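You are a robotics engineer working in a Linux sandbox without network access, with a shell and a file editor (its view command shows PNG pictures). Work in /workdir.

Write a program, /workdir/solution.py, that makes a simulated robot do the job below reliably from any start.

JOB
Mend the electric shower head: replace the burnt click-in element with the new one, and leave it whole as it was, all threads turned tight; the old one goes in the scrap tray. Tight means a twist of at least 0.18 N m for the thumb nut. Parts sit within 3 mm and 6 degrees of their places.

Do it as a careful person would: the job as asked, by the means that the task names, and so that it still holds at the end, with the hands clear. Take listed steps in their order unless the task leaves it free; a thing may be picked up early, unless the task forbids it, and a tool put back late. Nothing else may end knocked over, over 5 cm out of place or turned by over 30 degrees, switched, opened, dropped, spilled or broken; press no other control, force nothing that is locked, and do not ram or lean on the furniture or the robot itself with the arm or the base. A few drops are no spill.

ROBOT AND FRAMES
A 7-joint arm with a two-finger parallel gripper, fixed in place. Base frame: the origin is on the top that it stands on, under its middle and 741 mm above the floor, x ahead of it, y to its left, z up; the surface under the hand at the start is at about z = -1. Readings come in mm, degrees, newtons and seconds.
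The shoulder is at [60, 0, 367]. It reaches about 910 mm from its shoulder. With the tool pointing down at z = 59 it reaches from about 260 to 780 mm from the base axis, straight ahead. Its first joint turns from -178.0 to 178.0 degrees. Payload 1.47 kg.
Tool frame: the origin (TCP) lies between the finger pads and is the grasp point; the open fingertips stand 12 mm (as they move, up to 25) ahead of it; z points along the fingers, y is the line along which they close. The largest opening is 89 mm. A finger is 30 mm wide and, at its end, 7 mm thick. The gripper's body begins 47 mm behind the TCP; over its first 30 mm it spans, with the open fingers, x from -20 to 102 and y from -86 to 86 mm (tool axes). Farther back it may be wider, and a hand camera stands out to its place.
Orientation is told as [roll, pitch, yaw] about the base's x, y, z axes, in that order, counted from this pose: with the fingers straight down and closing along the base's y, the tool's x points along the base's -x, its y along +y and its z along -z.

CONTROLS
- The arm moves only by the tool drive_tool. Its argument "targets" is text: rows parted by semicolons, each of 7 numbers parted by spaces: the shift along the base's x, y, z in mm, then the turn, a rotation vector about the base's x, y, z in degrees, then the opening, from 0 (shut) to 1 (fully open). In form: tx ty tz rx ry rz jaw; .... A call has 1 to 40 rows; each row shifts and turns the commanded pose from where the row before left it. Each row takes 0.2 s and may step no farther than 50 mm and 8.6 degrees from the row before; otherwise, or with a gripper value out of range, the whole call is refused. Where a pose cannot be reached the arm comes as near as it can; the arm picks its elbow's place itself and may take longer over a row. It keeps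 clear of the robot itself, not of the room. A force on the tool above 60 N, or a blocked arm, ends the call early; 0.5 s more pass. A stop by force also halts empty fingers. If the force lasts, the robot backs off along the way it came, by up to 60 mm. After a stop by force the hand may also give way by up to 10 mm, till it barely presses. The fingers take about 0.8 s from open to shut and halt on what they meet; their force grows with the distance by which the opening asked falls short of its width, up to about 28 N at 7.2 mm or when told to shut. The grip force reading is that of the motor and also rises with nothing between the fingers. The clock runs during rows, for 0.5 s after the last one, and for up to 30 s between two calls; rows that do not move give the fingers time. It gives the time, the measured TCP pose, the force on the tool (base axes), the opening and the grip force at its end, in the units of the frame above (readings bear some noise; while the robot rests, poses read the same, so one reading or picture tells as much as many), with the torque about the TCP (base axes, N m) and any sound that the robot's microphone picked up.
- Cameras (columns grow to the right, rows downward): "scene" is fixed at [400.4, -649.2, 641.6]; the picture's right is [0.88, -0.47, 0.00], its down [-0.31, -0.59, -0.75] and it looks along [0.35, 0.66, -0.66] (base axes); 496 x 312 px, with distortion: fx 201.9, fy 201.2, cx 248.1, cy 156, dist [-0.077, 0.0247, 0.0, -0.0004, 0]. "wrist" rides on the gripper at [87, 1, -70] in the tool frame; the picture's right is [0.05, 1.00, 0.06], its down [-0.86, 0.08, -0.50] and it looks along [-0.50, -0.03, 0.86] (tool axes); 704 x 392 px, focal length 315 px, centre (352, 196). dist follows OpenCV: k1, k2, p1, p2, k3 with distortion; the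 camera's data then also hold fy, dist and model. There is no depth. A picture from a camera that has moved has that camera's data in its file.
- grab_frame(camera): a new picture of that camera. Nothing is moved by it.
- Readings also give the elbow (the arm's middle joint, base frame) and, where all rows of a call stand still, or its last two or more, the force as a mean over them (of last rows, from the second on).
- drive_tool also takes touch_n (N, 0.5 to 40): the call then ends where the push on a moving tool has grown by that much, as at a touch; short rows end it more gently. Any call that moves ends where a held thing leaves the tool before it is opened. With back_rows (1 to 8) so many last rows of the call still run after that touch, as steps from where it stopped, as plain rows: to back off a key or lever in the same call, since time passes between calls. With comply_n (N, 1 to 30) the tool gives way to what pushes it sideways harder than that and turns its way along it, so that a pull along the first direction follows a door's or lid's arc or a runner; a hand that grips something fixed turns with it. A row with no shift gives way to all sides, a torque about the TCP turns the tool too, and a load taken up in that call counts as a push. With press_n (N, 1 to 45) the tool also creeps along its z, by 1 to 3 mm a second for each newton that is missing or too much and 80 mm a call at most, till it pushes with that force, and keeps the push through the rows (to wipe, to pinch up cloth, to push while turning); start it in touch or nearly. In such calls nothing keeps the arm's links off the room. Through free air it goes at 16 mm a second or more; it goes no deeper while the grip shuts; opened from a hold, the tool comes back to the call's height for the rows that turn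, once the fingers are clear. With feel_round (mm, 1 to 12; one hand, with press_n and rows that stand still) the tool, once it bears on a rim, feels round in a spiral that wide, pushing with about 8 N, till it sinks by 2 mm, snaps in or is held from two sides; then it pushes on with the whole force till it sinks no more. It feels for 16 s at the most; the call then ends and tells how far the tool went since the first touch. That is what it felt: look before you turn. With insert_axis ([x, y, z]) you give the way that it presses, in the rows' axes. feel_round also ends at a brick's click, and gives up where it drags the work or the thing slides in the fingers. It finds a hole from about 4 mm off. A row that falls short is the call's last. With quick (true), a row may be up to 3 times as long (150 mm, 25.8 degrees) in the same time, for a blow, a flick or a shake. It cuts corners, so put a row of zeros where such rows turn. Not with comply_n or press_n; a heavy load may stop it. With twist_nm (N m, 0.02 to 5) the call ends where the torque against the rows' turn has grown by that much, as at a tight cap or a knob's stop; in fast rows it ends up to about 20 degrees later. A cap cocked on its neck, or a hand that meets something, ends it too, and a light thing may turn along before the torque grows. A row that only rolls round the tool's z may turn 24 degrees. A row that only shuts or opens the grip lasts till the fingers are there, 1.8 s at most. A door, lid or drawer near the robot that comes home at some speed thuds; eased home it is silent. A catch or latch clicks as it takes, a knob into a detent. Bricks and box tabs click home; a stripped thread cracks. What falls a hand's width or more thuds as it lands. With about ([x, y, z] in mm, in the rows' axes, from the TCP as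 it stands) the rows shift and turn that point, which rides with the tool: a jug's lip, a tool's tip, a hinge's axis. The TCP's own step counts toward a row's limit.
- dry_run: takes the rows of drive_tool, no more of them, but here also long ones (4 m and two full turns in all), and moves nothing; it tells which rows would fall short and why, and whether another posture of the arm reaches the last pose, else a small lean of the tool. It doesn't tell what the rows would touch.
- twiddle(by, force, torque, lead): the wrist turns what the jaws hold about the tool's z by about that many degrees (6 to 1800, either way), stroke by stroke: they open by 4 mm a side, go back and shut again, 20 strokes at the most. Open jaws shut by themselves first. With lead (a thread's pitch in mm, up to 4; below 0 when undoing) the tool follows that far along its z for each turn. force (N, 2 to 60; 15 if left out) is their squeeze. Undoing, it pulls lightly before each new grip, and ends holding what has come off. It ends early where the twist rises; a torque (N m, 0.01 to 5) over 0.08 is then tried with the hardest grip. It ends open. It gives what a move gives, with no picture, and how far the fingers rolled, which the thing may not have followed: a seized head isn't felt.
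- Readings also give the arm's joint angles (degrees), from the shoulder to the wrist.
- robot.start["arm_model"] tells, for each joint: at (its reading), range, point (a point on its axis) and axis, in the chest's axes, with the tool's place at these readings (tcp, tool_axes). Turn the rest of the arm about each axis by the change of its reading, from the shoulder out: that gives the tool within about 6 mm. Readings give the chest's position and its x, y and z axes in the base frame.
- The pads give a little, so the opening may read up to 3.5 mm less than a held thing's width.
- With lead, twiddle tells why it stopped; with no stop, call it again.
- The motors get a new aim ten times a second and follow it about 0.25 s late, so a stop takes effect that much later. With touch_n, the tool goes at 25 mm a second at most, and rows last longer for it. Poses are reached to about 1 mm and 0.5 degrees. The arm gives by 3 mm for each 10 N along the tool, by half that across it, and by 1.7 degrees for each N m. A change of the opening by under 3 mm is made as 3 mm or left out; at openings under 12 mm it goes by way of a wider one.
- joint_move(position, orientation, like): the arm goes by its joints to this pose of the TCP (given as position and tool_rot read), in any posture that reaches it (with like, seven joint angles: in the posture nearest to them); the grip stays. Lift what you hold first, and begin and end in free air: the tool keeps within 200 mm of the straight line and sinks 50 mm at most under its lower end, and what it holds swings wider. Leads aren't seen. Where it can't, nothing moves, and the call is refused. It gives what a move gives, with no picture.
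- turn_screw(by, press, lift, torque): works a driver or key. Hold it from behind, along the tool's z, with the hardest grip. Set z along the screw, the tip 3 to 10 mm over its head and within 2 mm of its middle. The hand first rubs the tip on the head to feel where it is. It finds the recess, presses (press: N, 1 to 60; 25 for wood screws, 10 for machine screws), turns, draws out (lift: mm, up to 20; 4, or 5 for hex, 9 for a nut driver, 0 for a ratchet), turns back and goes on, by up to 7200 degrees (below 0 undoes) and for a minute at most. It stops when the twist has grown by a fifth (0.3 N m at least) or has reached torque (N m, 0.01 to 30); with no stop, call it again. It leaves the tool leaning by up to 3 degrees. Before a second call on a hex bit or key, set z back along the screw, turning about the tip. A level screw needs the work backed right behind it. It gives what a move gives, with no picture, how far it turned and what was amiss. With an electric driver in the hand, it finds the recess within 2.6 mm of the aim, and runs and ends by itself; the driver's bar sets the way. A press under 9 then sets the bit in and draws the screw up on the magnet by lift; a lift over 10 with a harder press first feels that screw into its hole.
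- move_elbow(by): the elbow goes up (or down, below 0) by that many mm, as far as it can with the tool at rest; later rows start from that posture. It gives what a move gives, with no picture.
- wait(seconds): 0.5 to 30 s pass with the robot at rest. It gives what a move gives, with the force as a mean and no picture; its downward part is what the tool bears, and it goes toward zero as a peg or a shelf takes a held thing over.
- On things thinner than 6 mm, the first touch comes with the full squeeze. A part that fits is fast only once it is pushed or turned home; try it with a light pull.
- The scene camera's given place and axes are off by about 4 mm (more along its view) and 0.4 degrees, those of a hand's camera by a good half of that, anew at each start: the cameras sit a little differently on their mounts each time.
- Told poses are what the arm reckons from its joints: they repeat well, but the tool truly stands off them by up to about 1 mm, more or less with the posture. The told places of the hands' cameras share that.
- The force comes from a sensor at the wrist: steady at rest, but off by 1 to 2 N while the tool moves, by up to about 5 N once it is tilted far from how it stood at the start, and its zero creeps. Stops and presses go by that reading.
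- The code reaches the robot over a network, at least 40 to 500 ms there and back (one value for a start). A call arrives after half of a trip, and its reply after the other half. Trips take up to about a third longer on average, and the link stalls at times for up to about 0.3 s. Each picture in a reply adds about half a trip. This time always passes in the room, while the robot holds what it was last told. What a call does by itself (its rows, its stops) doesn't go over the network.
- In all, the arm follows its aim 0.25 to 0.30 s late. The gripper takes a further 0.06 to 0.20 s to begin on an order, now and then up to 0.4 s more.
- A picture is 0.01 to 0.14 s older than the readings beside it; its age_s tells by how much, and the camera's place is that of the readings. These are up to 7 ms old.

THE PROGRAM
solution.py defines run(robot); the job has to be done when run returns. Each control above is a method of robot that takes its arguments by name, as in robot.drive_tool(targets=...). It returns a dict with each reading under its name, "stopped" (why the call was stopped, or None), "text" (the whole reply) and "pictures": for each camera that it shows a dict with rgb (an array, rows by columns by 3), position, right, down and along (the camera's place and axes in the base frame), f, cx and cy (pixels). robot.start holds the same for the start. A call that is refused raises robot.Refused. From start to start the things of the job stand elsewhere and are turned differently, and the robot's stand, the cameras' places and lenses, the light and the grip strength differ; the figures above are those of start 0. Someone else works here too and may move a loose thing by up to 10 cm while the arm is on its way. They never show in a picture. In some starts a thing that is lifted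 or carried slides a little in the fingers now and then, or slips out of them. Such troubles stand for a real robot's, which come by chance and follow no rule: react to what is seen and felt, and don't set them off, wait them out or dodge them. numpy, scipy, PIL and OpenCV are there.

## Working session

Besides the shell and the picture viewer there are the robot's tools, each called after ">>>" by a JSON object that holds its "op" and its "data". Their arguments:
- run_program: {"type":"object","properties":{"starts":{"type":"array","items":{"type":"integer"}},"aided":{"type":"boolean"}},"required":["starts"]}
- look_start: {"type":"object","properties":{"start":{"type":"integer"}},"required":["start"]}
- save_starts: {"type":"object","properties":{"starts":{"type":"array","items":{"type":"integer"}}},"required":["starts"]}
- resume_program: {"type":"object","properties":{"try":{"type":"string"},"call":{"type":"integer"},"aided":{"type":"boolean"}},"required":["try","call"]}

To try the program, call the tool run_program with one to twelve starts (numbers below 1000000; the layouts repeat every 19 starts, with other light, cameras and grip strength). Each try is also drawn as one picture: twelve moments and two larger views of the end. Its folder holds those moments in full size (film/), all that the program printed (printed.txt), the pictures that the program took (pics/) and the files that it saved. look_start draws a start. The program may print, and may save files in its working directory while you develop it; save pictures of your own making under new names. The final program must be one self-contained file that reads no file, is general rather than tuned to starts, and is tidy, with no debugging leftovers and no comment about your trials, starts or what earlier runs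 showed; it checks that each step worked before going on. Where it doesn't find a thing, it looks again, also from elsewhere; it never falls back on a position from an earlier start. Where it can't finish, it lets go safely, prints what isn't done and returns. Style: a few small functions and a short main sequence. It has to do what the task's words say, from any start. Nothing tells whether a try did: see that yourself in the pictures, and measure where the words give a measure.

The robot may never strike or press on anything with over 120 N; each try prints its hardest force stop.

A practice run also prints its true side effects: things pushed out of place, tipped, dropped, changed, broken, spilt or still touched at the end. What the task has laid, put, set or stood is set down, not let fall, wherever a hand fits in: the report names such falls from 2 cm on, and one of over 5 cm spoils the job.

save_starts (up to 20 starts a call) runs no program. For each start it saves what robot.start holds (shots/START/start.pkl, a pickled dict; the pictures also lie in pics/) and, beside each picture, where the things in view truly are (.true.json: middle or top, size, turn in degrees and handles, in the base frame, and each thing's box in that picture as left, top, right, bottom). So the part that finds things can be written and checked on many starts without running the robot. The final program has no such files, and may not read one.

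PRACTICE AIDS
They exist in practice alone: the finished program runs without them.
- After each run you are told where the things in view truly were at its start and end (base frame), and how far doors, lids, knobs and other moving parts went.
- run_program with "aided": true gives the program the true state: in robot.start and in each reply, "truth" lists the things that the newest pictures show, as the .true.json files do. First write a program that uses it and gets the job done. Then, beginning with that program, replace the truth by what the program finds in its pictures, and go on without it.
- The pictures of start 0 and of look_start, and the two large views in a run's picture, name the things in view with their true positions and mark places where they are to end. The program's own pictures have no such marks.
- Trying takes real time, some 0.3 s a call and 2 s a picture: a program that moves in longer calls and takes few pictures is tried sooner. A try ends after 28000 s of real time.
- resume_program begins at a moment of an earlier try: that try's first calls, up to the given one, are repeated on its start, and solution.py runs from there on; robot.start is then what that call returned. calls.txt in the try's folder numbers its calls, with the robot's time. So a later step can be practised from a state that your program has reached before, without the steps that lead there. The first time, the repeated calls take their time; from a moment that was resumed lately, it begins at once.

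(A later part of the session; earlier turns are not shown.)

```bash
cd /workdir && cat dev/job.py
```

```text
# ---------------------------------------------------------------- picking up and putting down

def close_on(hand, part, grip):
    """Comes in the last bit and grips; backs off if the fingers don't find the part as expected."""
    hand.line(grip.place, 5, touch_n=4)
    if np.linalg.norm(hand.place - grip.place) < 3.5:
        hand.grip(0)
        if min(part.width, grip.width) - 4 < hand.width < grip.width + (9.5 if part.nest else 3.2):
            return hand.take(part)
        hand.grip(grip.opening)
    hand.line(grip.place + 45 * grip.way)
    raise Missed(f"the {part.name} was not gripped")


def pick_up(hand, bench, part, grip):
    travel(hand, bench, grip.place + 45 * grip.way, grip.axes, grip.opening)
    if not part.nest:
        view = bench.hide_others(hand.view("hover " + part.name), part)
        score, middle, _ = match(bench, part, [view], part.middle, [part.frame], 8, 1.0)[0]
        SEEN(part, score, middle, part.frame)
        if score < 0.4 or apart(middle, part.middle) > 5:
            raise Missed(f"the {part.name} has moved")
    elif part.tilt:
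        axis, across = part.frame[:, 2], unit(np.cross(part.frame[:, 2], grip.axes[:, 2]))
        part.frame = np.column_stack([np.cross(across, axis), across, axis])
    close_on(hand, part, grip)
    bench.parts.remove(part)
    hand.line(grip.place + 45 * grip.way, 10)


def shove(hand, bench, part):
    """Pushes a hemmed-in part into the open."""
    start, end, axes = best_shove(bench, part)
    travel(hand, bench, start - 45 * axes[:, 2], axes, 0)
    hand.grip(0)
    if not hand.line(start, 5, touch_n=4):
        hand.line(end, 4, touch_n=5)
        hand.line(start)
    hand.line(start - 45 * axes[:, 2])
    part.note(at(end, part.middle[2]), part.frame)


def set_down(hand, bench, part, rests, levels=(0.0,)):
    """Lowers the part onto the easiest of the rests till it bears, which is at one of `levels` above it, and lets go."""
    (place, axes), last = best_drop(hand, bench, rests), np.inf
    travel(hand, bench, place + (max(levels) + 16) * UP, axes)
    while hand.line(at(hand.aim, place[2] - 11), 1.5, touch_n=1.5):
        height = hand.place[2] - place[2]
        part.below = min(levels, key=lambda z: abs(height - z))
        if abs(height - part.below) < 2 or last - height < 1.2:
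            break
        last = height
    LOG("set down", part.name, hand.place[2] - place[2])
    hand.release()
    bench.parts.add(part)
    hand.rise(45)
    SHOT(hand, "parked", part)


def park(hand, bench, part):
    set_down(hand, bench, part, rests_for(bench, part), (0.0, part.below))


def move(hand, bench, part, put=None):
    """Takes the part from wherever it is, regrips till it hangs upright in a square grip, and has `put` place it.

    Without `put` it is left standing, ready for that grip. A part that is missed or lost is looked for and taken anew.
    """
    failed, doubt = [], False
    for _ in range(16):
        try:
            if hand.held:
                park(hand, bench, part)
            if part not in bench.parts:
                (unscrew if part.name == "thumb nut" else lift_out)(hand, bench, part)
                return put(hand, bench, part)
            locate(hand, bench, part, doubt)
            if part.stuck and not part.below:
                fallen, part.stuck = part.stuck, None
                fallen.note(part.middle, part.frame)
                bench.parts.add(fallen)
                move(hand, bench, fallen, put)
                continue
            grip = best_grip(bench, part, failed)
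            if grip is None and part.nest:
                break
            if grip is None or (len(failed) > 2 and not part.nest):
                failed.clear()
                shove(hand, bench, part)
                raise Missed(f"there was no room to grip the {part.name}")
            square = not part.tilt and not part.nest and grip.axes[2, 2] < -0.999
            if square and not put:
                return
            failed.append(grip)
            pick_up(hand, bench, part, grip)
            failed.clear()
            if square:
                return put(hand, bench, part)
        except Missed as miss:
            print(f"Trying again: {miss}")
            doubt, fell_over_seat = True, "dark" in part.colours and 0 < apart(part.middle, part.seat) < 25
            if not hand.held and not fell_over_seat:
                bench.parts.add(part)
    raise Trouble(f"the {part.name} could not be brought to its place")


# ---------------------------------------------------------------- the nuts

def stroke(hand, sense, **options):
    """Turns the nut by two thirds of a turn, following its thread; a sense of 1 undoes it."""
    return hand.drive([hand.still(0)] + [[0, 0, sense / 15, 0, 0, 24 * sense, 0]] * 10, **options)


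def wind_back(hand, place, twist):
    """Lets go of the nut and turns the open hand to this twist."""
    opening = hand.width + 11
    hand.drive([[0, 0, hand.place[2] - hand.aim[2], 0, 0, 0, hand.opening], hand.still(opening)])
    hand.settle()
    count = int(abs(twist - hand.twist) / 23.9) + 1
    centring = [*place - hand.aim, *swing(hand.aim_axes[:, 2], -UP), opening]
    hand.drive([centring] + [[0, 0, 0, 0, 0, (twist - hand.twist) / count, opening]] * count + [hand.still()] * 2)
    hand.settle()


def lifts_off(hand):
    """Whether the held part follows a light pull."""
    free = hand.place[2] + 6
    for _ in range(8):
        hand.bear(-8)
        if hand.place[2] > free or hand.force[2] < hand.idle[2] - 4:
            break
    return hand.place[2] > free


def grip_in_seat(hand, bench, part, twist=0.0, above=0.0):
    """Grips the part where it sits in the head, higher up if the fingers meet it early; returns the place of that grip."""
    grip = square_grip(part, part.seat + above * UP, twist)
    travel(hand, bench, grip.place + 28 * UP, grip.axes, grip.opening)
    raised = (hand.place[2] + 2.5 - grip.place[2]) * UP if hand.line(grip.place, 5, touch_n=4) else 0
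    part.note(part.seat + raised, bench.head.axes)
    close_on(hand, part, grip._replace(place=grip.place + raised))
    return grip.place + raised


def unscrew(hand, bench, nut):
    place = grip_in_seat(hand, bench, nut, -120, 1)
    for count in range(1, 18):
        stroke(hand, 1)
        if count > 3 and lifts_off(hand):
            return
        wind_back(hand, place + min(count * 2 / 3, 6) * UP, -120)
    raise Trouble("a thumb nut does not come off")


def screw_on(hand, bench, nut):
    """Starts the nut on its stud and runs it down till it is snug."""
    axes, turns = downward(easy_yaw(nut.seat) + 120), 0
    home = nut.seat - axes @ hand.hold[0]
    lower_into(hand, bench, nut, home + 7.5 * UP, axes, 4, slack=0)
    for count in range(1, 20):
        stopped = stroke(hand, -1, twist_nm=0.12, **({"press_n": 3} if count < 3 else {}))
        turns += (120 - hand.twist) / 360
        if count == 1 and lifts_off(hand):
            raise Missed("the thumb nut did not take its thread")
        if stopped and turns > 3 and hand.twist > 50:
            LOG("turns", turns)
            hand.release()
            hand.rise(45)
            return SHOT(hand, "snug", nut)
        wind_back(hand, home + max(6 - turns, 0) * UP, 120)
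    raise Trouble("a thumb nut does not run down")


def tighten(hand, bench, nut):
    """Turns till the wrist feels well over the twist asked for, as far as the pads can give that."""
    for _ in range(4):
        with suppress(Missed):
            grip_in_seat(hand, bench, nut, 50, -1)
            felt = 0
            while felt < TIGHT + 0.14 and hand.twist > -50:
                hand.drive([[0, 0, 0, 0, 0, -4, 0]])
                felt = max(felt, hand.torque[2])
            LOG("felt", felt, hand.twist)
            hand.release()
            hand.rise(45)
            if felt > TIGHT + 0.03:
                return SHOT(hand, "tight", nut)
    raise Trouble("a thumb nut does not come tight")


# ---------------------------------------------------------------- the parts inside

def ease_off(hand, strainer, z):
    """Rocks the strainer just over its seat at height z, till a chamber that clings to it has slid back and knocks no more.

    One that holds on is pressed fast again, and goes along with the strainer.
    """
    centre, side, knocks = at(hand.aim, z + strainer.depth + 2.5), hand.aim_axes[:, 1], []
    hand.line(centre, 4, touch_n=30)
    for sense in (1, -1) * 40:
        hand.line(centre + 9.5 * sense * side, 5)
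        knocks.append(hand.force @ side)
        clings = len(knocks) < 4 or np.ptp(knocks[-4:]) > 1.5
        if not clings:
            break
    LOG("knocks", len(knocks), np.ptp(knocks))
    hand.line(centre, 5)
    strainer.below = clings * strainer.scale * CHAMBER_HEIGHT
    if clings:
        hand.line(at(centre, z - 4), 2, touch_n=8, comply_n=1.5)


def draw_out(hand, part, z):
    """Lifts the held part clear of its seat, where the hand was at height z."""
    if part.name == "strainer":
        ease_off(hand, part, z)
    if hand.line(at(hand.aim, z + part.depth + part.below + 12), 4, touch_n=30):
        raise Trouble(f"the {part.name} is caught")


def lift_out(hand, bench, part):
    """Pulls the part out of its seat, no harder than it takes."""
    place = grip_in_seat(hand, bench, part)
    for force in range(10, 48, 4):
        hand.bear(-force)
        if hand.place[2] > place[2] + 5:
            return draw_out(hand, part, place[2])
    raise Trouble(f"the {part.name} does not come out")


def open_head(hand, bench, nuts):
    """Takes the nuts and the parts over the element off and parks them; returns them in that order."""
    plate, restrictor, strainer, chamber, spacer = stack = [Part(name, bench.head) for name in STACK[1:-1]]
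    # The chamber may stick to the strainer. The height at which the strainer comes to rest tells whether it did.
    strainer.below = strainer.seat[2] - strainer.half - chamber.seat[2] + chamber.half
    for part in nuts + stack:
        if part is not chamber or not strainer.below:
            STEP("out " + part.name, hand)
            move(hand, bench, part, park)
    if strainer.below:
        strainer.stuck = chamber
    return [part for part in nuts + stack if part in bench.parts]


def lower_into(hand, bench, part, place, axes, depth, slack=3.2):
    """Brings the held part to bear at `place`, giving way sideways for the last `depth` mm and feeling round if it sits up."""
    travel(hand, bench, place + (depth + 18) * UP, axes)
    SHOT(hand, "over", part)
    hand.line(place + (depth + 3) * UP, 3, touch_n=4)
    hand.line(place - 8 * UP, 2, touch_n=4, comply_n=1.5)
    if hand.place[2] > place[2] + slack:
        hand.drive([hand.still()] * 2, press_n=8, feel_round=4)
    LOG("seated", part.name, hand.place[2] - place[2])
    if not (-2 if part.below else -6.5) < hand.place[2] - place[2] < 3.2:
        hand.line(at(hand.aim, place[2] + depth + 18), 5)
        raise Missed(f"the {part.name} does not sit right")


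def put_back(hand, bench, part):
    """Seats the part, turned as it was unless the wrist needs it a third of a turn further."""
    poses = [hand.pose_for(part.seat, turn(angle * UP) @ bench.head.axes) for angle in (0, 120, 240)]
    place, axes = min(poses, key=lambda pose: max(strain(*pose), 0.9))
    lower_into(hand, bench, part, place, downward(heading(-axes[:, 0])), max(part.depth, part.below))
    for force in (6, 6, 0):
        hand.bear(force)
    hand.release()
    hand.rise(45)
    SHOT(hand, "seated", part)


def click_in(hand, bench, element):
    """Turns the new element on its socket till the plug drops into the slot, and presses it home."""
    def entered():
        return hand.place[2] < max(home[2] + 3.5, touched - 4.5) or "snap" in hand.heard

    axes = downward(easy_yaw(element.seat) - 105)
    home = element.seat - axes @ hand.hold[0]
    travel(hand, bench, home + 25 * UP, axes)
    SHOT(hand, "over", element)
    hand.heard = ""
    hand.line(home, 1.5, touch_n=2)
    touched = min(hand.place[2], home[2] + 15)
    for _ in range(18):
        if entered() or hand.twist > 110:
            break
        centring = [[*at(home - hand.place, 0), 0, 0, 0, 0], hand.still(), hand.still()]
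        if hand.drive(centring + [[0, 0, 0, 0, 0, 1.5, 0]] * 14, press_n=5, twist_nm=0.05) and not entered():
            hand.drive([[0, 0, 0, 0, 0, -1, 0]] * 3 + [hand.still()] * 4, press_n=5)
    for force in (*range(8, 49, 4), 50, 50, 50, 50):
        if entered() and "snap" not in hand.heard:
            hand.bear(force)
    hand.bear(0)
    hand.bear(0)
    if "snap" not in hand.heard and (not entered() or lifts_off(hand)):
        hand.rise(25, 5)
        raise Missed("the new element did not click in")
    hand.release()
    hand.rise(45)
    SHOT(hand, "seated", element)


def scrap(hand, bench, tray):
    """Pulls the burnt element out of its socket, stands it in the tray, and sees that it is there."""
    def stand_in_tray(hand, bench, part):
        locate(hand, bench, tray)
        floor = at(tray.middle, bench.top + 3)
        set_down(hand, bench, part, [(np.hypot(x, y) / 15, part.at_rest(floor + tray.frame @ [x, y, 0], 0, yaw))
                                     for x, y, yaw in product((0, -24, 24), (0, -16, 16), range(0, 360, 15))])

    element = Part("burnt element", bench.head)
    for _ in range(3):
        with suppress(NotFound):
            move(hand, bench, element, stand_in_tray)
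        bench.parts.remove(element)
        view = locate(hand, bench, tray)
        area = np.nansum(bench.likeness(view.colours(tray.middle + plane(np.zeros(3), 42, 1.0) @ tray.frame.T), "dark"))
        LOG("in tray", area)
        bench.parts.add(element)
        if area > 200:
            return
    raise Trouble("the burnt element is not in the tray")


# ---------------------------------------------------------------- the job

def size_up(hand):
    """Finds the head, feels its height, and maps the bench with the tray and the new element on it."""
    head = find_head(hand)
    hand.go(head.centre + 45 * UP, downward(easy_yaw(head.centre)), 0)
    hand.grip(0)
    if not hand.rise(-28, 1, touch_n=2) or abs(hand.place[2] - tip_length(0) - head.centre[2]) > 4:
        raise Trouble("the shower head is not where it was seen")
    head.centre[2] = hand.place[2] - tip_length(0)
    hand.rise(180, 40)
    bench = Bench(head)
    KEEP(head, hand)
    views, tray, new = bench.survey(hand), Part("scrap tray", head), Part("new element", head)
    for part in tray, new:
        fits = [sight(bench, part, [bench.hide_others(view, part)], view.points(view.centre, bench.top), 300) for view in views]
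        part.note(*max(fits, key=lambda fit: fit[0])[1:])
        bench.parts.add(part)
        locate(hand, bench, part, doubt=True)
    return bench, tray, new


def withdraw(hand, bench):
    """Puts down what is still held, and takes the hand clear."""
    with suppress(Trouble, hand.robot.Refused):
        if hand.held and lifts_off(hand):
            hand.rise(hand.held.depth + hand.held.below, 4, touch_n=20)
            park(hand, bench, hand.held)
    with suppress(Trouble, hand.robot.Refused):
        if hand.held:
            hand.line(at(hand.aim, bench.top), 3, touch_n=2)
            hand.release()
        hand.line(at(hand.aim, max(hand.aim[2], 300)), 40)


@safely
def run(robot):
    hand, bench = Hand(robot), None
    todo = ["open the head", "scrap the burnt element", "fit the new element", "close the head", "tighten the thumb nuts"]
    try:
        bench, tray, new = size_up(hand)
        nuts = thumb_nuts(bench.head)
        STEP("stand", hand)
        move(hand, bench, new)
        parked = open_head(hand, bench, nuts)
        todo.pop(0)
        STEP("scrap", hand)
        scrap(hand, bench, tray)
        todo.pop(0)
        STEP("click", hand)
        move(hand, bench, new, click_in)
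        todo.pop(0)
        for part in reversed(parked):
            STEP("back " + part.name, hand)
            move(hand, bench, part, screw_on if part in nuts else put_back)
        todo.pop(0)
        for nut in nuts:
            STEP("tighten", hand)
            tighten(hand, bench, nut)
        STEP("DONE", hand)
        print("The shower head is mended.")
    except (Trouble, robot.Refused) as trouble:
        print(f"Stopped: {trouble}. Not done: {', '.join(todo)}.")
    withdraw(hand, bench)
```

```bash
cd /workdir && cat dev/hand.py dev/bench.py; cat tmp/ed.py; cat dev/build.sh
```

```text
from collections import namedtuple
from contextlib import suppress
from functools import lru_cache, partial
from itertools import chain, product

import cv2
import numpy as np
from scipy import ndimage, optimize
from scipy.spatial import cKDTree
from scipy.spatial.transform import Rotation

UP = np.array([0.0, 0.0, 1.0])
SHOULDER = np.array([60.0, 0.0, 367.0])
FINGERS_DOWN = np.diag([-1.0, 1.0, -1.0])
FULL_OPENING = 88.8
TIGHT = 0.18  # N m
GIVE = np.array([0.13, 0.13, 0.33])  # of the arm, in mm per newton

Grip = namedtuple("Grip", "place axes width opening way")


class Trouble(Exception):
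    """A step did not work."""


class Missed(Trouble):
    """A part or the hand is not where, or not as, it should be; the step can be tried again."""


class Blocked(Trouble):
    """There is no room for the hand; it has not moved."""


class NotFound(Trouble):
    """A part is nowhere to be seen on the bench."""


def turn(vector):
    return Rotation.from_rotvec(vector, degrees=True).as_matrix()


def turn_vector(matrix):
    return Rotation.from_matrix(matrix).as_rotvec(degrees=True)


def wrap(angle, period=360.0):
    return (angle + period / 2) % period - period / 2


def level(angle):
    """Level unit vector(s) at that angle from the base's x."""
    a = np.radians(angle)
    return np.stack([np.cos(a), np.sin(a), 0 * a], -1)


def heading(vector):
    return np.degrees(np.arctan2(vector[1], vector[0]))


def unit(vector):
    return vector / np.linalg.norm(vector, axis=-1, keepdims=True)


def at(place, z):
    return np.array([place[0], place[1], z])


def apart(a, b):
    return np.hypot(a[0] - b[0], a[1] - b[1])


def swing(a, b):
    """The shortest rotation vector that takes direction a to b."""
    cross = np.cross(a, b)
    size = np.linalg.norm(cross)
    return cross / max(size, 1e-9) * np.degrees(np.arctan2(size, a @ b))


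def downward(yaw, lean=0.0):
    """Tool axes with the fingers down; a lean raises the camera's side."""
    return turn(yaw * UP) @ turn([0, lean, 0]) @ FINGERS_DOWN


def easy_yaw(place):
    """The yaw at which the last joint is in the middle of its range."""
    return heading(at(place, 0) - SHOULDER) + 180


def tip_length(opening):
    """How far the fingertips stand ahead of the TCP."""
    return np.interp(opening, [0, 10, 25, 40, 55, 70, 89], [24.6, 25.2, 25.5, 24.7, 22.6, 19.1, 13.0])


def to_polar(place, axes):
    """A pose as (bearing, radius, height, twist from the easy yaw, lean sideways, lean inward)."""
    bearing, lean = heading(place - SHOULDER), swing(-UP, axes[:, 2])
    twist = wrap(heading((turn(-lean) @ axes)[:, 0]) - bearing)
    return np.array([bearing, apart(place, SHOULDER), place[2], twist, lean @ level(bearing), lean @ level(bearing + 90)])


def from_polar(q):
    lean = q[4] * level(q[0]) + q[5] * level(q[0] + 90)
    return at(SHOULDER + q[1] * level(q[0]), q[2]), turn(lean) @ downward(q[0] + 180 + q[3])


def arc(start, end, count):
    """The `count` poses that lead from one pose to another, round the robot."""
    return [from_polar(q) for q in np.linspace(to_polar(*start), to_polar(*end), count + 1)[1:]]


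def steps(start, end, longest):
    """The (shift, turn) rows along that arc, as few as the limits allow."""
    for count in range(1, 200):
        poses = [start] + arc(start, end, count)
        rows = np.array([[*p1 - p0, *turn_vector(r1 @ r0.T)] for (p0, r0), (p1, r1) in zip(poses, poses[1:])])
        if np.linalg.norm(rows[:, :3], axis=1).max() < longest and np.linalg.norm(rows[:, 3:], axis=1).max() < 8.4:
            return rows


class Arm:
    """The chain of joints, by the robot's own model of it."""

    def __init__(self, start):
        self.model, self.chest = start["arm_model"], np.array(start["chest position"])

    def pose(self, joints):
        place, axes = np.array(self.model["tcp"]), np.transpose(self.model["tool_axes"])
        turns = turn((joints - self.model["at"])[:, None] * self.model["axis"])
        for point, rotation in zip(self.model["point"][::-1], turns[::-1]):
            place, axes = point + rotation @ (place - point), rotation @ axes
        return self.chest + place, axes

    def posture(self, place, axes, like=None):
        """Joint angles for a pose: near `like`, or else with the elbow up and the wrist unwound."""
        def misses(joints):
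            there, turned = self.pose(joints)
            return np.r_[there - place, 5 * turn_vector(turned @ axes.T), 0.02 * (joints - like)]

        if like is None:
            bearing, _, _, twist, _, lean = to_polar(place, axes)
            like = [bearing - twist / 7, 20, twist / 7, 120, 0, 35 + lean, -twist]
        return optimize.least_squares(misses, like, ftol=1e-4).x


class Hand:
    """Moves the tool and keeps track of the pose that it was last told."""

    def __init__(self, robot):
        self.robot, self.arm, self.now = robot, Arm(robot.start), robot.start
        self.aim, self.aim_axes = self.place, self.axes
        self.opening = self.width
        self.mount, self.idle = np.zeros(6), self.force
        self.held, self.hold, self.heard = None, None, ""
        camera = robot.grab_frame(camera="wrist")["pictures"]["wrist"]
        self.eye = self.axes.T @ (camera["position"] - self.place)
        self.gaze = self.axes.T @ unit(camera["along"] - 0.08 * camera["down"])

    place = property(lambda self: np.array(self.now["position"], float))
    force = property(lambda self: np.array(self.now.get("mean force", self.now["wrist_force"]), float))
    torque = property(lambda self: np.array(self.now["wrist_torque"], float))
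    width = property(lambda self: self.now["width"])
    joints = property(lambda self: self.now["joint angles"])
    twist = property(lambda self: to_polar(self.aim, self.aim_axes)[3])

    @property
    def axes(self):
        return Rotation.from_euler("xyz", self.now["tool_rot"], degrees=True).as_matrix() @ FINGERS_DOWN

    def drive(self, rows, **options):
        """Runs rows of (shift, turn, opening in mm); returns why they were stopped, if they were."""
        rows = np.round(np.array(rows, float), 3)
        text = "; ".join(" ".join(f"{v:.3f}" for v in (*r[:6], np.clip(r[6] / FULL_OPENING, 0, 1))) for r in rows)
        self.now = self.robot.drive_tool(targets=text, **options)
        self.opening = rows[-1, 6]
        shift = rows[:, :3].sum(0)
        stopped = self.now["stopped"] or ("out of reach" if "out of reach" in self.now["text"] else None)
        if stopped and "touch_n" in options and not rows[:, 3:6].any() and "row's line" in stopped:
            self.aim = self.aim + unit(shift) * (unit(shift) @ (self.place - self.aim))
        elif stopped or "press_n" in options or "comply_n" in options:
            self.aim, self.aim_axes = self.place - (0 if stopped else 0.3 * self.force[2] * UP), self.axes
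        else:
            self.aim = self.aim + shift
            for row in rows:
                self.aim_axes = turn(row[3:6]) @ self.aim_axes
        MOVED(self, rows, options)
        self.listen()
        return stopped

    def listen(self):
        self.heard += self.now.get("heard", "")
        if self.held and (self.width < 5 or "left the tool" in self.now["text"]):
            self.release()
            raise Missed("the part slipped out of the fingers")

    def still(self, opening=None):
        return [0, 0, 0, 0, 0, 0, self.opening if opening is None else opening]

    def grip(self, opening):
        self.drive([self.still(opening)])

    def line(self, place, step=20.0, **options):
        """A straight move that keeps the tool's axes."""
        shift = place - self.aim
        n = int(np.clip(np.ceil(np.linalg.norm(shift) / step), 1, 40))
        return self.drive([[*shift / n, 0, 0, 0, self.opening]] * n, **options)

    def rise(self, by, step=20.0, **options):
        return self.line(self.aim + by * UP, step, **options)

    def bear(self, force):
        """Shifts the tool till what it touches pushes it up with about this force, and no longer sideways."""
        self.line(self.aim + GIVE * (self.force - self.idle - force * UP))

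    def take(self, part):
        """Notes how the part sits between the fingers."""
        self.held, self.hold = part, ((part.middle - self.place) @ self.axes * [1, 0, 1], self.axes.T @ part.frame)

    def release(self, spare=16):
        """Opens the fingers, and notes where that leaves the part."""
        if self.held:
            self.held.note(self.place + self.axes @ self.hold[0], self.axes @ self.hold[1])
        self.held = None
        self.grip(self.width + spare)

    def pose_for(self, middle, frame):
        """The tool pose that brings the held part to this one."""
        axes = frame @ self.hold[1].T
        return middle - axes @ self.hold[0], axes

    def load(self):
        """The held part, with what may hang under it, as balls in the tool frame."""
        if not self.held:
            return np.zeros((0, 4))
        points = np.vstack([self.held.points] + [rod(min(self.held.radius + 25, 45), 0, -self.held.half - self.held.below)] * bool(self.held.below))
        return np.pad(self.hold[0] + points @ self.hold[1].T, ((0, 0), (0, 1)))

    def settle(self):
        """In free air the tool stands where it was told: takes up any difference."""
        miss = self.place - self.aim
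        self.aim = self.aim + miss * (1.0 if np.linalg.norm(miss) > 1.5 else 0.2)
        miss = turn_vector(self.axes @ self.aim_axes.T)
        self.aim_axes = turn(miss * (1.0 if np.linalg.norm(miss) > 0.7 else 0.2)) @ self.aim_axes
        self.idle = self.force

    def go(self, place, axes=None, opening=None, via=()):
        """A move through free air, on arcs round the robot; slower with a part in the hand."""
        poses = [(self.aim, self.aim_axes), *via, (place, self.aim_axes if axes is None else axes)]
        rows = [[*row, self.opening if opening is None else opening]
                for leg in zip(poses, poses[1:]) for row in steps(*leg, 22 if self.held else 40)]
        for first in range(0, len(rows), 40):
            stopped = self.drive(rows[first:first + 40])
            if stopped:
                raise (Missed if "reach" in stopped else Trouble)(stopped)
        self.settle()

    def jump(self, place, axes):
        """Goes to a pose by the joints, which also undoes any winding up of the arm."""
        angles = Rotation.from_matrix(axes @ FINGERS_DOWN).as_euler("xyz", degrees=True)
        try:
            self.now = self.robot.joint_move(position=place.tolist(), orientation=angles.tolist(),
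                                             like=self.arm.posture(place, axes).tolist())
        except self.robot.Refused:
            LOG("REFUSED")
            return self.go(place, axes)
        self.aim, self.aim_axes = place, axes
        self.settle()
        MOVED(self, [], {'JUMP': "%.1f/%.0f" % (np.linalg.norm(place - self.place), abs(self.arm.posture(place, axes) - self.joints).max())})
        self.listen()
        if self.now["stopped"]:
            raise Trouble(self.now["stopped"])

    def view(self, tag=""):
        reply = self.robot.grab_frame(camera="wrist")
        SAVE(self, reply, tag, self.mount)
        view = View(reply["pictures"]["wrist"], (self.place, self.axes), self.width, self.mount)
        if self.held:
            view.hide(self.place + self.load()[:, :3] @ self.axes.T)
        return view

    def viewpoint(self, target, distance, pitch=0.0, twist=0.0):
        """The tool pose from which the camera sees `target`; at a pitch of 30 it looks straight down."""
        axes = downward(easy_yaw(target) + twist, pitch)
        return target - axes @ (self.eye + distance * self.gaze), axes

    def overhead(self, target, height):
        radius = apart(target, SHOULDER)
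        short = radius - np.clip(radius, 400, 740)
        return self.viewpoint(target, np.hypot(short, height), 26 + np.degrees(np.arctan2(short, height)))


# ---------------------------------------------------------------- the bench

# Places to look down on, in the head's axes; the first four show all of the bench that is needed.
STATIONS = ((-230, 90), (-130, -230), (130, -230), (230, 90), (0, -130), (130, 0), (-130, 0), (380, -100), (-380, -100),
            (420, 150), (-420, 150))
FRONT_EDGE, SIDE_EDGE, WALL = -385, 600, 380
ROBOT_STAND = (np.array([0.0, 44.0, 0.0]), np.eye(3), [140, 176, 118], 16)


def ramp(value, zero, one):
    return np.clip((value - zero) / (one - zero), 0, 1)


def gaps(points, solid):
    """Distances to a solid: (middle, axes, half sizes, rounding) of an upright box with rounded sides; a tube if that is negative."""
    middle, axes, half, rounding = solid
    out = np.maximum(abs((points - middle) @ axes) - half, 0)
    beside = np.hypot(out[..., 0], out[..., 1]) - abs(rounding)
    return np.hypot(np.maximum(abs(beside) - 2 if rounding < 0 else beside, 0), out[..., 2])


class Bench:
    """The bench top round the head: its colour, its bare places and what stands on it."""

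    def __init__(self, head):
        self.head, self.parts = head, set()
        self.top = head.point(z=-108.5)[2] - 24
        self.fixture = self.fixture_solids(head.scale)

    def point(self, x, y, z=0.0):
        return at(self.head.centre, self.top) + self.head.axes @ [x, y, z]

    def local(self, points):
        return (points - self.point(0, 0)) @ self.head.axes

    def fixture_solids(self, s):
        """The head with its ears, pipe and base plate, and the slotted block beside it."""
        axes, height = self.head.axes, self.head.centre[2] - self.top
        ears = [(self.head.point(*(70 * level(a) - 36 * UP)), axes @ turn(a * UP), [19 * s, 0, 26 * s], 15 * s) for a in NUT_ANGLES]
        return ears + [(self.point(0, 0), axes, [0, 0, height], 18 * s), (self.point(0, 0), axes, [0, 0, height - 20 * s], 64 * s),
                       (self.point(0, 30), axes, [60, 90, 18], 15), (self.point(0, 100), axes, [30, 40, 70 * s], 0),
                       (self.point(220, 50), axes, np.multiply([29, 24, 15], s), 0), ROBOT_STAND]

    def opened_solids(self, s):
        """The same without the head's loose parts: the cup's socket, floor, wall and ears."""
        axes, point = self.head.axes, self.head.point
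        cup = [(point(z=-110), axes, [0, 0, high * s], radius * s) for radius, high in ((22, 18), (60, 10), (-56, 19), (-63.5, 70))]
        ears = [(point(*(84 * level(a) - 44 * UP)), axes @ turn(a * UP), [7 * s, 0, 17 * s], 15 * s) for a in NUT_ANGLES]
        return cup + ears + self.fixture[5:]

    def survey(self, hand):
        """Learns the top's colour, where it is bare, and where the leaflet's slope begins."""
        views = []
        for station in STATIONS[:4]:
            hand.go(*hand.overhead(self.point(*station), 430), FULL_OPENING)
            views.append(hand.view("survey"))
        flat = plane(np.zeros(3), 600, 5.0)
        self.grid = self.point(0, 0) + flat @ self.head.axes.T
        colours = np.array([view.colours(self.grid) for view in views])
        front = (abs(flat[..., 0]) < 200) & (abs(flat[..., 1] + 250) < 100)
        self.wood = np.nanmedian(tint(colours[:, front]), (0, 1)) - self.head.white
        bare = (self.likeness(colours, "wood") > 0.5).any(0) & (flat[..., 1] > FRONT_EDGE)
        paper = ndimage.binary_opening(~bare & (flat[..., 1] > 135), np.ones((1, 9))) | (flat[..., 1] > WALL - 50)
        self.slope_foot = flat[:, 0, 0], ndimage.minimum_filter(flat[0, paper.argmax(1), 1], 7) - 5
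        self.room = 5.0 * ndimage.distance_transform_edt(ndimage.median_filter(bare, 5) & self.covers(self.grid))
        return views

    def covers(self, points):
        x, y, _ = np.moveaxis(self.local(points), -1, 0)
        before_robot = (points[..., 0] > -40) & (np.hypot(points[..., 0], points[..., 1]) > 150)
        return before_robot & (abs(x) < SIDE_EDGE) & (y > FRONT_EDGE) & (y < np.interp(x, *self.slope_foot) + 15)

    def likeness(self, log, colour):
        """How much each log colour looks like the named one, from 0 to 1."""
        tints = tint(log) - self.head.white
        red, yellow, woody = tints[..., 0], tints[..., 1], tints @ self.wood / (self.wood @ self.wood)
        usual = abs(red - self.wood[0]) < 0.1
        redder, lighter = (value - (np.median(value[usual]) if usual.any() else other)
                           for value, other in ((red, self.wood[0]), (log[..., 0], np.nan)))
        return {"wood": ramp(woody, 0.4, 0.7) * ramp(redder, 0.3, 0.1),
                "red": ramp(redder, 0.06, 0.19),
                "orange": ramp(redder / np.clip(0.57 - self.wood[0], 0.1, 0.19), 0.35, 1),
                "green": ramp(red, 0.0, -0.3) * ramp(yellow, -0.2, 0.0),
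                "blue": ramp(yellow, -0.05, -0.3),
                "grey": ramp(red + yellow, 0.02, -0.05) * ramp(red + yellow, -0.45, -0.3) * ramp(red, -0.2, -0.12),
                "dark": ramp(woody + 0.8 * lighter, 0.35, 0.05) * ramp(redder, 0.25, 0.1),
                "pale": ramp(woody, 0.8, 0.5) * ramp(abs(red), 0.4, 0.25) * ramp(yellow, -0.35, -0.2)}[colour].astype(np.float32)

    def loose_solids(self, but):
        return [solid for part in self.parts - {but} for solid in part.solids]

    def hide_others(self, view, part, more=()):
        """Leaves out of the picture the known things that could be taken for this part."""
        alike = self.fixture[:-1] if {"dark", "pale"} & set(part.colours) else []
        for middle, axes, half, rounding in [*self.loose_solids(part), *alike, *more]:
            corners = box_corners(np.negative(half), half)[:, None] + rounding * level(np.arange(0, 360, 30))
            view.hide(np.maximum(middle + corners.reshape(-1, 3) @ axes.T, [-np.inf, -np.inf, self.top]))
        return view

    def clearance(self, points, but=None):
        """Distances from these points to the nearest thing that stands on the bench or behind it."""
        x, y, z = np.moveaxis(self.local(points), -1, 0)
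        slope = np.maximum(0.34 * z - 0.94 * (y - np.interp(x, *self.slope_foot)), z - 300)
        solids = (but.nest if but and but.nest else self.fixture) + self.loose_solids(but)
        return np.min([slope, WALL - y] + [gaps(points, solid) for solid in solids], 0)
def sub(name,*pairs):
    p=f'/workdir/dev/{name}.py'; s=open(p).read()
    for a,b in zip(pairs[::2],pairs[1::2]):
        assert s.count(a)==1,(s.count(a),a)
        s=s.replace(a,b)
    open(p,'w').write(s)
def redef(name,fn,text):
    """Replace a top-level def/class or method by name."""
    import re
    p=f'/workdir/dev/{name}.py'; L=open(p).read().split('\n')
    i=[k for k,l in enumerate(L) if re.match(r'\s*(def|class) %s\b'%fn,l)]; assert len(i)==1,(fn,i); i=i[0]
    ind=len(L[i])-len(L[i].lstrip()); j=i+1
    while j<len(L) and (not L[j].strip() or len(L[j])-len(L[j].lstrip())>ind): j+=1
    while not L[j-1].strip(): j-=1
    L[i:j]=text.strip('\n').split('\n') if text else []
    open(p,'w').write(re.sub(r'\n{4,}','\n\n\n','\n'.join(L)))
#!/bin/sh
# build.sh [UNTIL]
cd /workdir/dev; (cat hand.py view.py head.py bench.py parts.py plan.py dbg.py; [ -n "$1" ] && echo "UNTIL='$1'"; cat job.py) > ../solution.py; python -m py_compile ../solution.py; python -m pyflakes ../solution.py 2>/dev/null; wc -l ../solution.py
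```

```bash
cd /workdir && cat dev/parts.py
```

```text
# ---------------------------------------------------------------- loose parts

def rod(radius, low, high, upper_radius=None):
    circle = level(np.arange(0, 360, 15))
    return np.vstack([radius * circle + low * UP, (upper_radius or radius) * circle + high * UP])


def plate_ear(angle):
    return np.array([[x, side * y, z] for x, y in ((54, 22), (96, 11), (103, 5)) for side in (-1, 1) for z in (0, 4)]) @ turn(angle * UP).T


NUT = [rod(7.7, 0, 6.2), np.vstack([rod(12.5, 6.2, 18.8), 20.3 * UP])]
ELEMENT = [rod(8, 0, 7) * [0.4, 1, 1], rod(14, 7, 11), rod(11.6, 11, 39), rod(11.6, 39, 42), rod(4, 42, 50)]
NEW_ELEMENT_COLOURS = {"orange": (0.4, 1, 0.3, 1, 1), "pale": (0.1, 0, 0.5, 0, 0)}  # their shares in each piece
PLATE = [*map(plate_ear, NUT_ANGLES), rod(61, 0, 8), rod(61, 8, 21, 47), rod(17, 21, 40)]
TRAY = [np.array([[a * x, b * y, z] for x, y, z in ((54, 45, 0), (57, 47, 29)) for a in (-1, 1) for b in (-1, 1)])]
# Colour; convex pieces; tilts at which it can rest; width and height of its grip; height of the fingertips when it stands;
# height of its foot in the head; depth of its fit.
KINDS = {"thumb nut": ("dark", NUT, (0, 57, 90, 180), 25, 12.8, 6, -35.3, 9),
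         "spray plate": ("pale", PLATE, (0,), 34, 33, 29, -40, 14),
         "restrictor": ("red", [rod(4, 0, 10), rod(15, 10, 18)], (0, 42.3, 90, 180), 30, 14, 11.5, -38.3, 9),
         "strainer": ("green", [rod(40, 0, 3), rod(17.5, 3, 12)], (0,), 36, 8, 5, -41, 12),
         "chamber": ("pale", [rod(27, 0, 59), rod(11, 59, 70)], (0, 90), 54, 38, 43, -99.8, 56),
         "spacer": ("blue", [rod(19, 0, 10)], (0, 90), 38, 5, 2.2, -56.8, 9),
         "burnt element": ("dark", ELEMENT, (0, 94.5, 32), 23.2, 26.5, 29, -98.8, 8),
         "new element": (None, ELEMENT, (0, 94.5, 32), 23.2, 26.5, 17, -98.8, 8),
         "scrap tray": ("red", TRAY, (0,), 0, 0, 0, 0, 0)}
STACK = ("thumb nut", "spray plate", "restrictor", "strainer", "chamber", "spacer", "burnt element")  # from the top down
CHAMBER_HEIGHT = 58.8


class Part:
    """A loose thing: its shape about its middle, its seat in the head, and where it was last known to be."""

    def __init__(self, name, head, offset=(0.0, 0.0)):
        self.scale = scale = 1.0 if name == "scrap tray" else head.scale
        self.name, colour, pieces, self.tilts, *sizes = name, *KINDS[name]
        self.width, waist, tips, foot, self.depth = np.multiply(scale, sizes)
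        points = scale * np.vstack(pieces)
        self.half, self.radius = points[:, 2].max() / 2, np.hypot(points[:, 0], points[:, 1]).max()
        self.points, self.pieces = points - self.half * UP, [scale * piece - self.half * UP for piece in pieces]
        self.colours = {colour: [1] * len(pieces)} if colour else NEW_ELEMENT_COLOURS
        self.grain, self.good_score = max(self.radius / 45, 1), 0.73 if name in ("new element", "scrap tray") else 0.87
        self.waist, self.grip_height = waist - self.half, tips - self.half + tip_length(self.width)
        self.seat = head.point(*offset) + (foot + self.half) * UP
        self.stuck, self.below = None, 0.0  # a part that sticks under it, and how far down that reaches
        self.note(self.seat, head.axes)

    def note(self, middle, frame):
        self.middle, self.frame, self.yaw = middle, frame, heading(frame[:, 1]) - 90
        self.nest = None  # the solids round it, if it has fallen onto the head
        self.tilt = min(self.tilts, key=lambda tilt: abs(np.cos(np.radians(tilt)) - frame[2, 2]))
        self.solids = [drum(middle + piece @ frame.T, self.below) for piece in self.pieces]
        if self.name == "scrap tray":
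            self.solids = [(middle, frame, [52, 42, self.half], 10)]

    def at_rest(self, place, tilt, yaw):
        """Its (middle, frame) when it rests on that place."""
        frame = turn(yaw * UP) @ turn([0, tilt, 0])
        return place + (self.below - (self.points @ frame[2]).min()) * UP, frame

    def drops(self, tilt):
        """The gaps over the bench at which it may be let go without tipping over."""
        return (0, 3, 6) if tilt or self.radius > 3 * self.half else (0,)

    def yaws(self, place, tilt):
        """The yaws that look different at this tilt."""
        if tilt:
            return easy_yaw(place) + np.arange(0, 360 if tilt < 180 else 1, 12)
        return self.yaw + np.array({"spray plate": range(-60, 60, 6), "scrap tray": range(0, 180, 9)}.get(self.name, [0]))


def thumb_nuts(head):
    return [Part("thumb nut", head, NUT_RADIUS * level(angle)[:2]) for angle in NUT_ANGLES]


def drum(points, below):
    """The upright cylinder round these points and what hangs under them, as a solid."""
    low, high = points.min(0) - below * UP, points.max(0)
    return (low + high) / 2, np.eye(3), (high - low) / 2 * UP, apart(points.T, (low + high) / 2).max()


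def silhouette(part, shares, middle, frame, eye, size, cell):
    """The part as it looks from `eye` against the level plane through its middle, and a window round it."""
    image = np.zeros((6 * size + 3,) * 2, np.float32)
    eye_height = (eye - middle) @ frame[:, 2]
    for piece, share in sorted(zip(part.pieces, shares), key=lambda p: -abs(p[0][:, 2].mean() - eye_height)):
        rays = middle + piece @ frame.T - eye
        flat = eye - middle + rays * (middle[2] - eye[2]) / rays[:, 2:]
        corners = np.round((3 * flat[:, 1::-1] / cell + 3 * size + 1) * 16).astype(np.int32)
        cv2.fillConvexPoly(image, cv2.convexHull(np.ascontiguousarray(corners)), share, shift=4)
    shape = blur(cv2.resize(image, None, fx=1 / 3, fy=1 / 3, interpolation=cv2.INTER_AREA), np.hypot(0.7, part.grain / cell))
    return shape, (ndimage.distance_transform_edt(shape < 0.1) * cell < 6).astype(np.float32)


def match(bench, part, views, middle, frames, reach, cell):
    """For each frame the (score, middle, frame) at which the part's outline best covers its colour in the views."""
    size = int((part.radius + 1.6 * part.half + 8) / cell)
    grid = plane(middle, (round(reach / cell) + size) * cell, cell)
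    layers = list(product(views, part.colours))
    maps = [bench.likeness(view.colours(grid), colour) * bench.covers(grid) for view, colour in layers]
    maps = [(blur(np.nan_to_num(like), part.grain / cell), np.where(np.isnan(like), 0.25, 1).astype(np.float32)) for like in maps]
    places, fits = grid[size:-size, size:-size].reshape(-1, 3), []
    vacant = bench.clearance(places, part) > 5 if reach > 20 else 1
    for frame in frames:
        common = total = 0
        for (view, colour), (like, seen) in zip(layers, maps):
            shape, window = silhouette(part, part.colours[colour], middle, frame, view.eye, size, cell)
            common = common + cv2.matchTemplate(like, shape, cv2.TM_CCORR)
            total = total + cv2.matchTemplate(like ** 2, window, cv2.TM_CCORR) + cv2.matchTemplate(seen, shape ** 2, cv2.TM_CCORR)
        score = (2 * common / total).ravel() * vacant
        fits.append((score.max(), places[score.argmax()], frame))
    return sorted(fits, key=lambda fit: -fit[0])


def sight(bench, part, views, near, reach, tilts=None):
    """The best (score, middle, frame) of the part at rest within `reach` of a place."""
    fits, cell = [], max(part.radius, 20) / 40
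    for tilt, sunk in product(tilts or part.tilts, {0, part.below}):
        middles, frames = zip(*(part.at_rest(at(near, bench.top - sunk), tilt, yaw) for yaw in part.yaws(near, tilt)))
        for _, middle, frame in match(bench, part, views, middles[0], frames, reach, 2.5 * cell)[:4]:
            turned = [turn(yaw * UP) @ frame for yaw in (np.arange(-5, 5.1) if len(frames) > 1 else [0])]
            fits.append(match(bench, part, views, middle, turned, 8 * cell, min(cell, 1.0))[0])
    FITS(part, fits, views)
    return max(fits, key=lambda fit: fit[0])


def look_at(hand, bench, part, target, earlier=()):
    """A picture of that place, from as near as the things round it allow, and from another side than the earlier ones."""
    def cost(further, pitch, twist):
        place, axes = hand.viewpoint(target, distance + further, pitch, twist)
        ray = unit(place + axes @ hand.eye - target)
        hidden = ramp(bench.clearance(target + np.outer(range(50, 200, 15), ray), part).min(), 28, 0)
        alike = sum(ramp(ray @ unit(view.eye - target), 0.4, 1) for view in earlier)
        return further / 70 + strain(place, axes) + abs(twist) / 100 + abs(pitch - 10) / 30 + 5 * hidden + 10 * alike, place, axes

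    distance = 130 + 1.9 * part.radius
    options = product((0, 50, 100, 170, 260), (-25, -8, 10, 26, 40, 55), (0, -50, 50, -100, 100))
    for total, place, axes in sorted((cost(*option) for option in options), key=lambda c: c[0]):
        if total < np.inf and min(room_at(bench, place, axes, FULL_OPENING, load=hand.load())) > 20:
            travel(hand, bench, place, axes)
            break
    return bench.hide_others(hand.view("look " + part.name), part)


def examine(hand, bench, part, near, doubt):
    """(score, middle, frame, view, None) of the part near this place. If it is not as it was left, it takes two views to tell."""
    view = look_at(hand, bench, part, near)
    score, middle, frame = sight(bench, part, [view], near, 8, [part.tilt])
    if doubt or score < part.good_score or np.linalg.norm(middle - part.middle) > 3:
        score, middle, frame = sight(bench, part, [view], near, 130)
        LOG("rough", score, middle)
        if score > 0.45:
            view = view if apart(middle, near) < 25 else look_at(hand, bench, part, middle)
            score, middle, frame = sight(bench, part, [view, look_at(hand, bench, part, middle, [view])], middle, 14)
    SEEN(part, score, middle, frame)
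    return score, middle, frame, view, None


def fit_fallen(bench, part, views):
    """The best (score, middle, frame) of the part at any height and tilt on the head; upright rather than upside down."""
    def best(middle, heights, frames, reach, cell):
        fits = [fit for z in heights for fit in match(bench, part, views, middle + z * UP, frames, reach, cell)]
        return max(fits, key=lambda fit: fit[0] + 0.015 * fit[2][2, 2])

    grids = np.array([plane(bench.head.point(z=z), 130, 3.0) for z in range(-105, 10, 5)])
    votes = sum(np.nan_to_num(bench.likeness(view.colours(grids), *part.colours)) for view in views)
    near = grids.reshape(-1, 3)[ndimage.gaussian_filter(votes ** 2, (0, part.radius / 5, part.radius / 5)).argmax()]
    tilts, cell = range(0, int(max(30, *part.tilts)) + 31, 15), max(part.radius, 20) / 40
    frames = [turn(yaw * UP) @ turn([0, tilt, 0]) for tilt in tilts for yaw in range(0, 360, 20)]
    score, middle, frame = best(near, range(-18, 13, 6), frames, 15, 3 * cell)
    for step in (9, 6, 6, 3, 3):
        frames = [frame @ turn([x, y, 0]) for x, y in product((-step, 0, step), repeat=2)]
        score, middle, frame = best(middle, (-step / 3, 0, step / 3), frames, 6 * cell, cell)
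    return score, middle, frame


def fit_fallen_plate(bench, plate, views):
    """The same for the plate, which is as white as the cup: its rings of holes show where it is."""
    pixels = [(view, view.pixels(rough[0] - 17 * UP)) for view in views if (rough := spot_head(view))]
    if len(pixels) < 2:
        return 0, plate.middle, plate.frame
    sights = [[view.points(pixel, z) for view, pixel in pixels] for z in plate.seat[2] + np.arange(-20, 40)]
    return 1, np.mean(sights[np.var(sights, 1).sum(1).argmin()], 0) - 3 * UP, plate.frame


def edges(image, faint):
    """The directions of the image's edges, whichever side is the brighter."""
    slope = np.dstack(np.gradient(image)) @ [1, 1j]
    doubled = np.nan_to_num(slope ** 2) / (np.nan_to_num(abs(slope)) ** 2 + faint ** 2)
    return np.dstack([doubled.real, doubled.imag]).astype(np.float32)


def fit_fallen_burnt(bench, element, views):
    """The same for the burnt element, on the cup's floor or on the socket: it is as dark as its shadow, but has edges."""
    fits = []
    for z, tilt in [(-92, 0), *product([-99], (0, 32, 40, 48, 78, 94.5, 110))]:
        rests = [element.at_rest(bench.head.point(z=z), tilt, yaw) for yaw in range(0, 360 if tilt else 1, 4)]
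        grid = plane(rests[0][0], 85, 1.0)
        seen = [edges(blur(view.colours(grid).mean(-1), 0.5), 0.04) for view in views]
        for middle, frame in rests:
            shapes = [edges(silhouette(element, (0.5, 1, 0.5, 1, 0.5), middle, frame, view.eye, 40, 1.0)[0], 0.15) for view in views]
            score = sum(cv2.matchTemplate(a, b, cv2.TM_CCORR) / np.linalg.norm(b, axis=2).sum() for a, b in zip(seen, shapes))
            fits.append((score.max(), grid[40:-40, 40:-40].reshape(-1, 3)[score.argmax()], frame))
    return max(fits, key=lambda fit: fit[0])


def examine_head(hand, bench, part):
    """(score, middle, frame, view, nest) of the part, if it lies on or in the head."""
    head, views = bench.head, []
    seated = [Part(name, head) for name in STACK[list(KINDS).index(part.name) + 1:]]
    seated += [nut for nut in thumb_nuts(head) if nut.name == part.name and apart(nut.seat, part.seat)]
    nest = bench.opened_solids(head.scale) + [solid for other in seated for solid in other.solids]
    twin, (colour, shares) = Part(part.name, head), next(iter(part.colours.items()))
    twin.colours = {"grey" if colour in ("dark", "pale") else colour: shares}
    alike = [solid for other in seated if other.name == part.name for solid in other.solids]
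    part.solids = []
    for twist in (-110, 0, 110):
        travel(hand, bench, *hand.viewpoint(head.point(z=-40), 205, 8, twist))
        views.append(bench.hide_others(hand.view("head " + part.name), twin, alike))
    fit = {"spray plate": fit_fallen_plate, "burnt element": fit_fallen_burnt}.get(part.name, fit_fallen)(bench, twin, views)
    SEEN(part, *fit)
    return *fit, views[0], nest


def sightings(hand, bench, part, doubt):
    """Examines where the part may be: where it was last known, the head, and whatever looks like it from high up."""
    last = at(part.middle, bench.top)
    rest = part.at_rest(last, part.tilt, part.yaw)[0]
    over_head = apart(last, bench.head.centre) < 130 and part.middle[2] > rest[2] + 10
    if over_head:
        yield examine_head(hand, bench, part)
    yield examine(hand, bench, part, rest, doubt)
    for count, station in enumerate([last] + sorted((bench.point(*place) for place in STATIONS), key=lambda place: apart(place, last))):
        if count == 3 and not over_head and part.name != "scrap tray":
            yield examine_head(hand, bench, part)
        with suppress(Blocked, Missed):
            travel(hand, bench, *hand.overhead(station, 430))
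            score, middle, _ = sight(bench, part, [bench.hide_others(hand.view("wide " + part.name), part)], station, 300)
            LOG("wide", part.name, score, middle)
            if score > 0.5:
                yield examine(hand, bench, part, middle, doubt)


def locate(hand, bench, part, doubt=False):
    """Finds how the part rests, and returns a view of it."""
    fits = []
    for fit in sightings(hand, bench, part, doubt):
        fits.append(fit)
        if fit[0] > part.good_score:
            break
    score, middle, frame, view, nest = max(fits, key=lambda fit: fit[0])
    if score < 0.69 * part.good_score:
        raise NotFound(f"the {part.name} was not found")
    if middle[2] < bench.top + part.below:
        part.below = 0.0
    part.note(middle, frame)
    part.nest = nest
    return view
```

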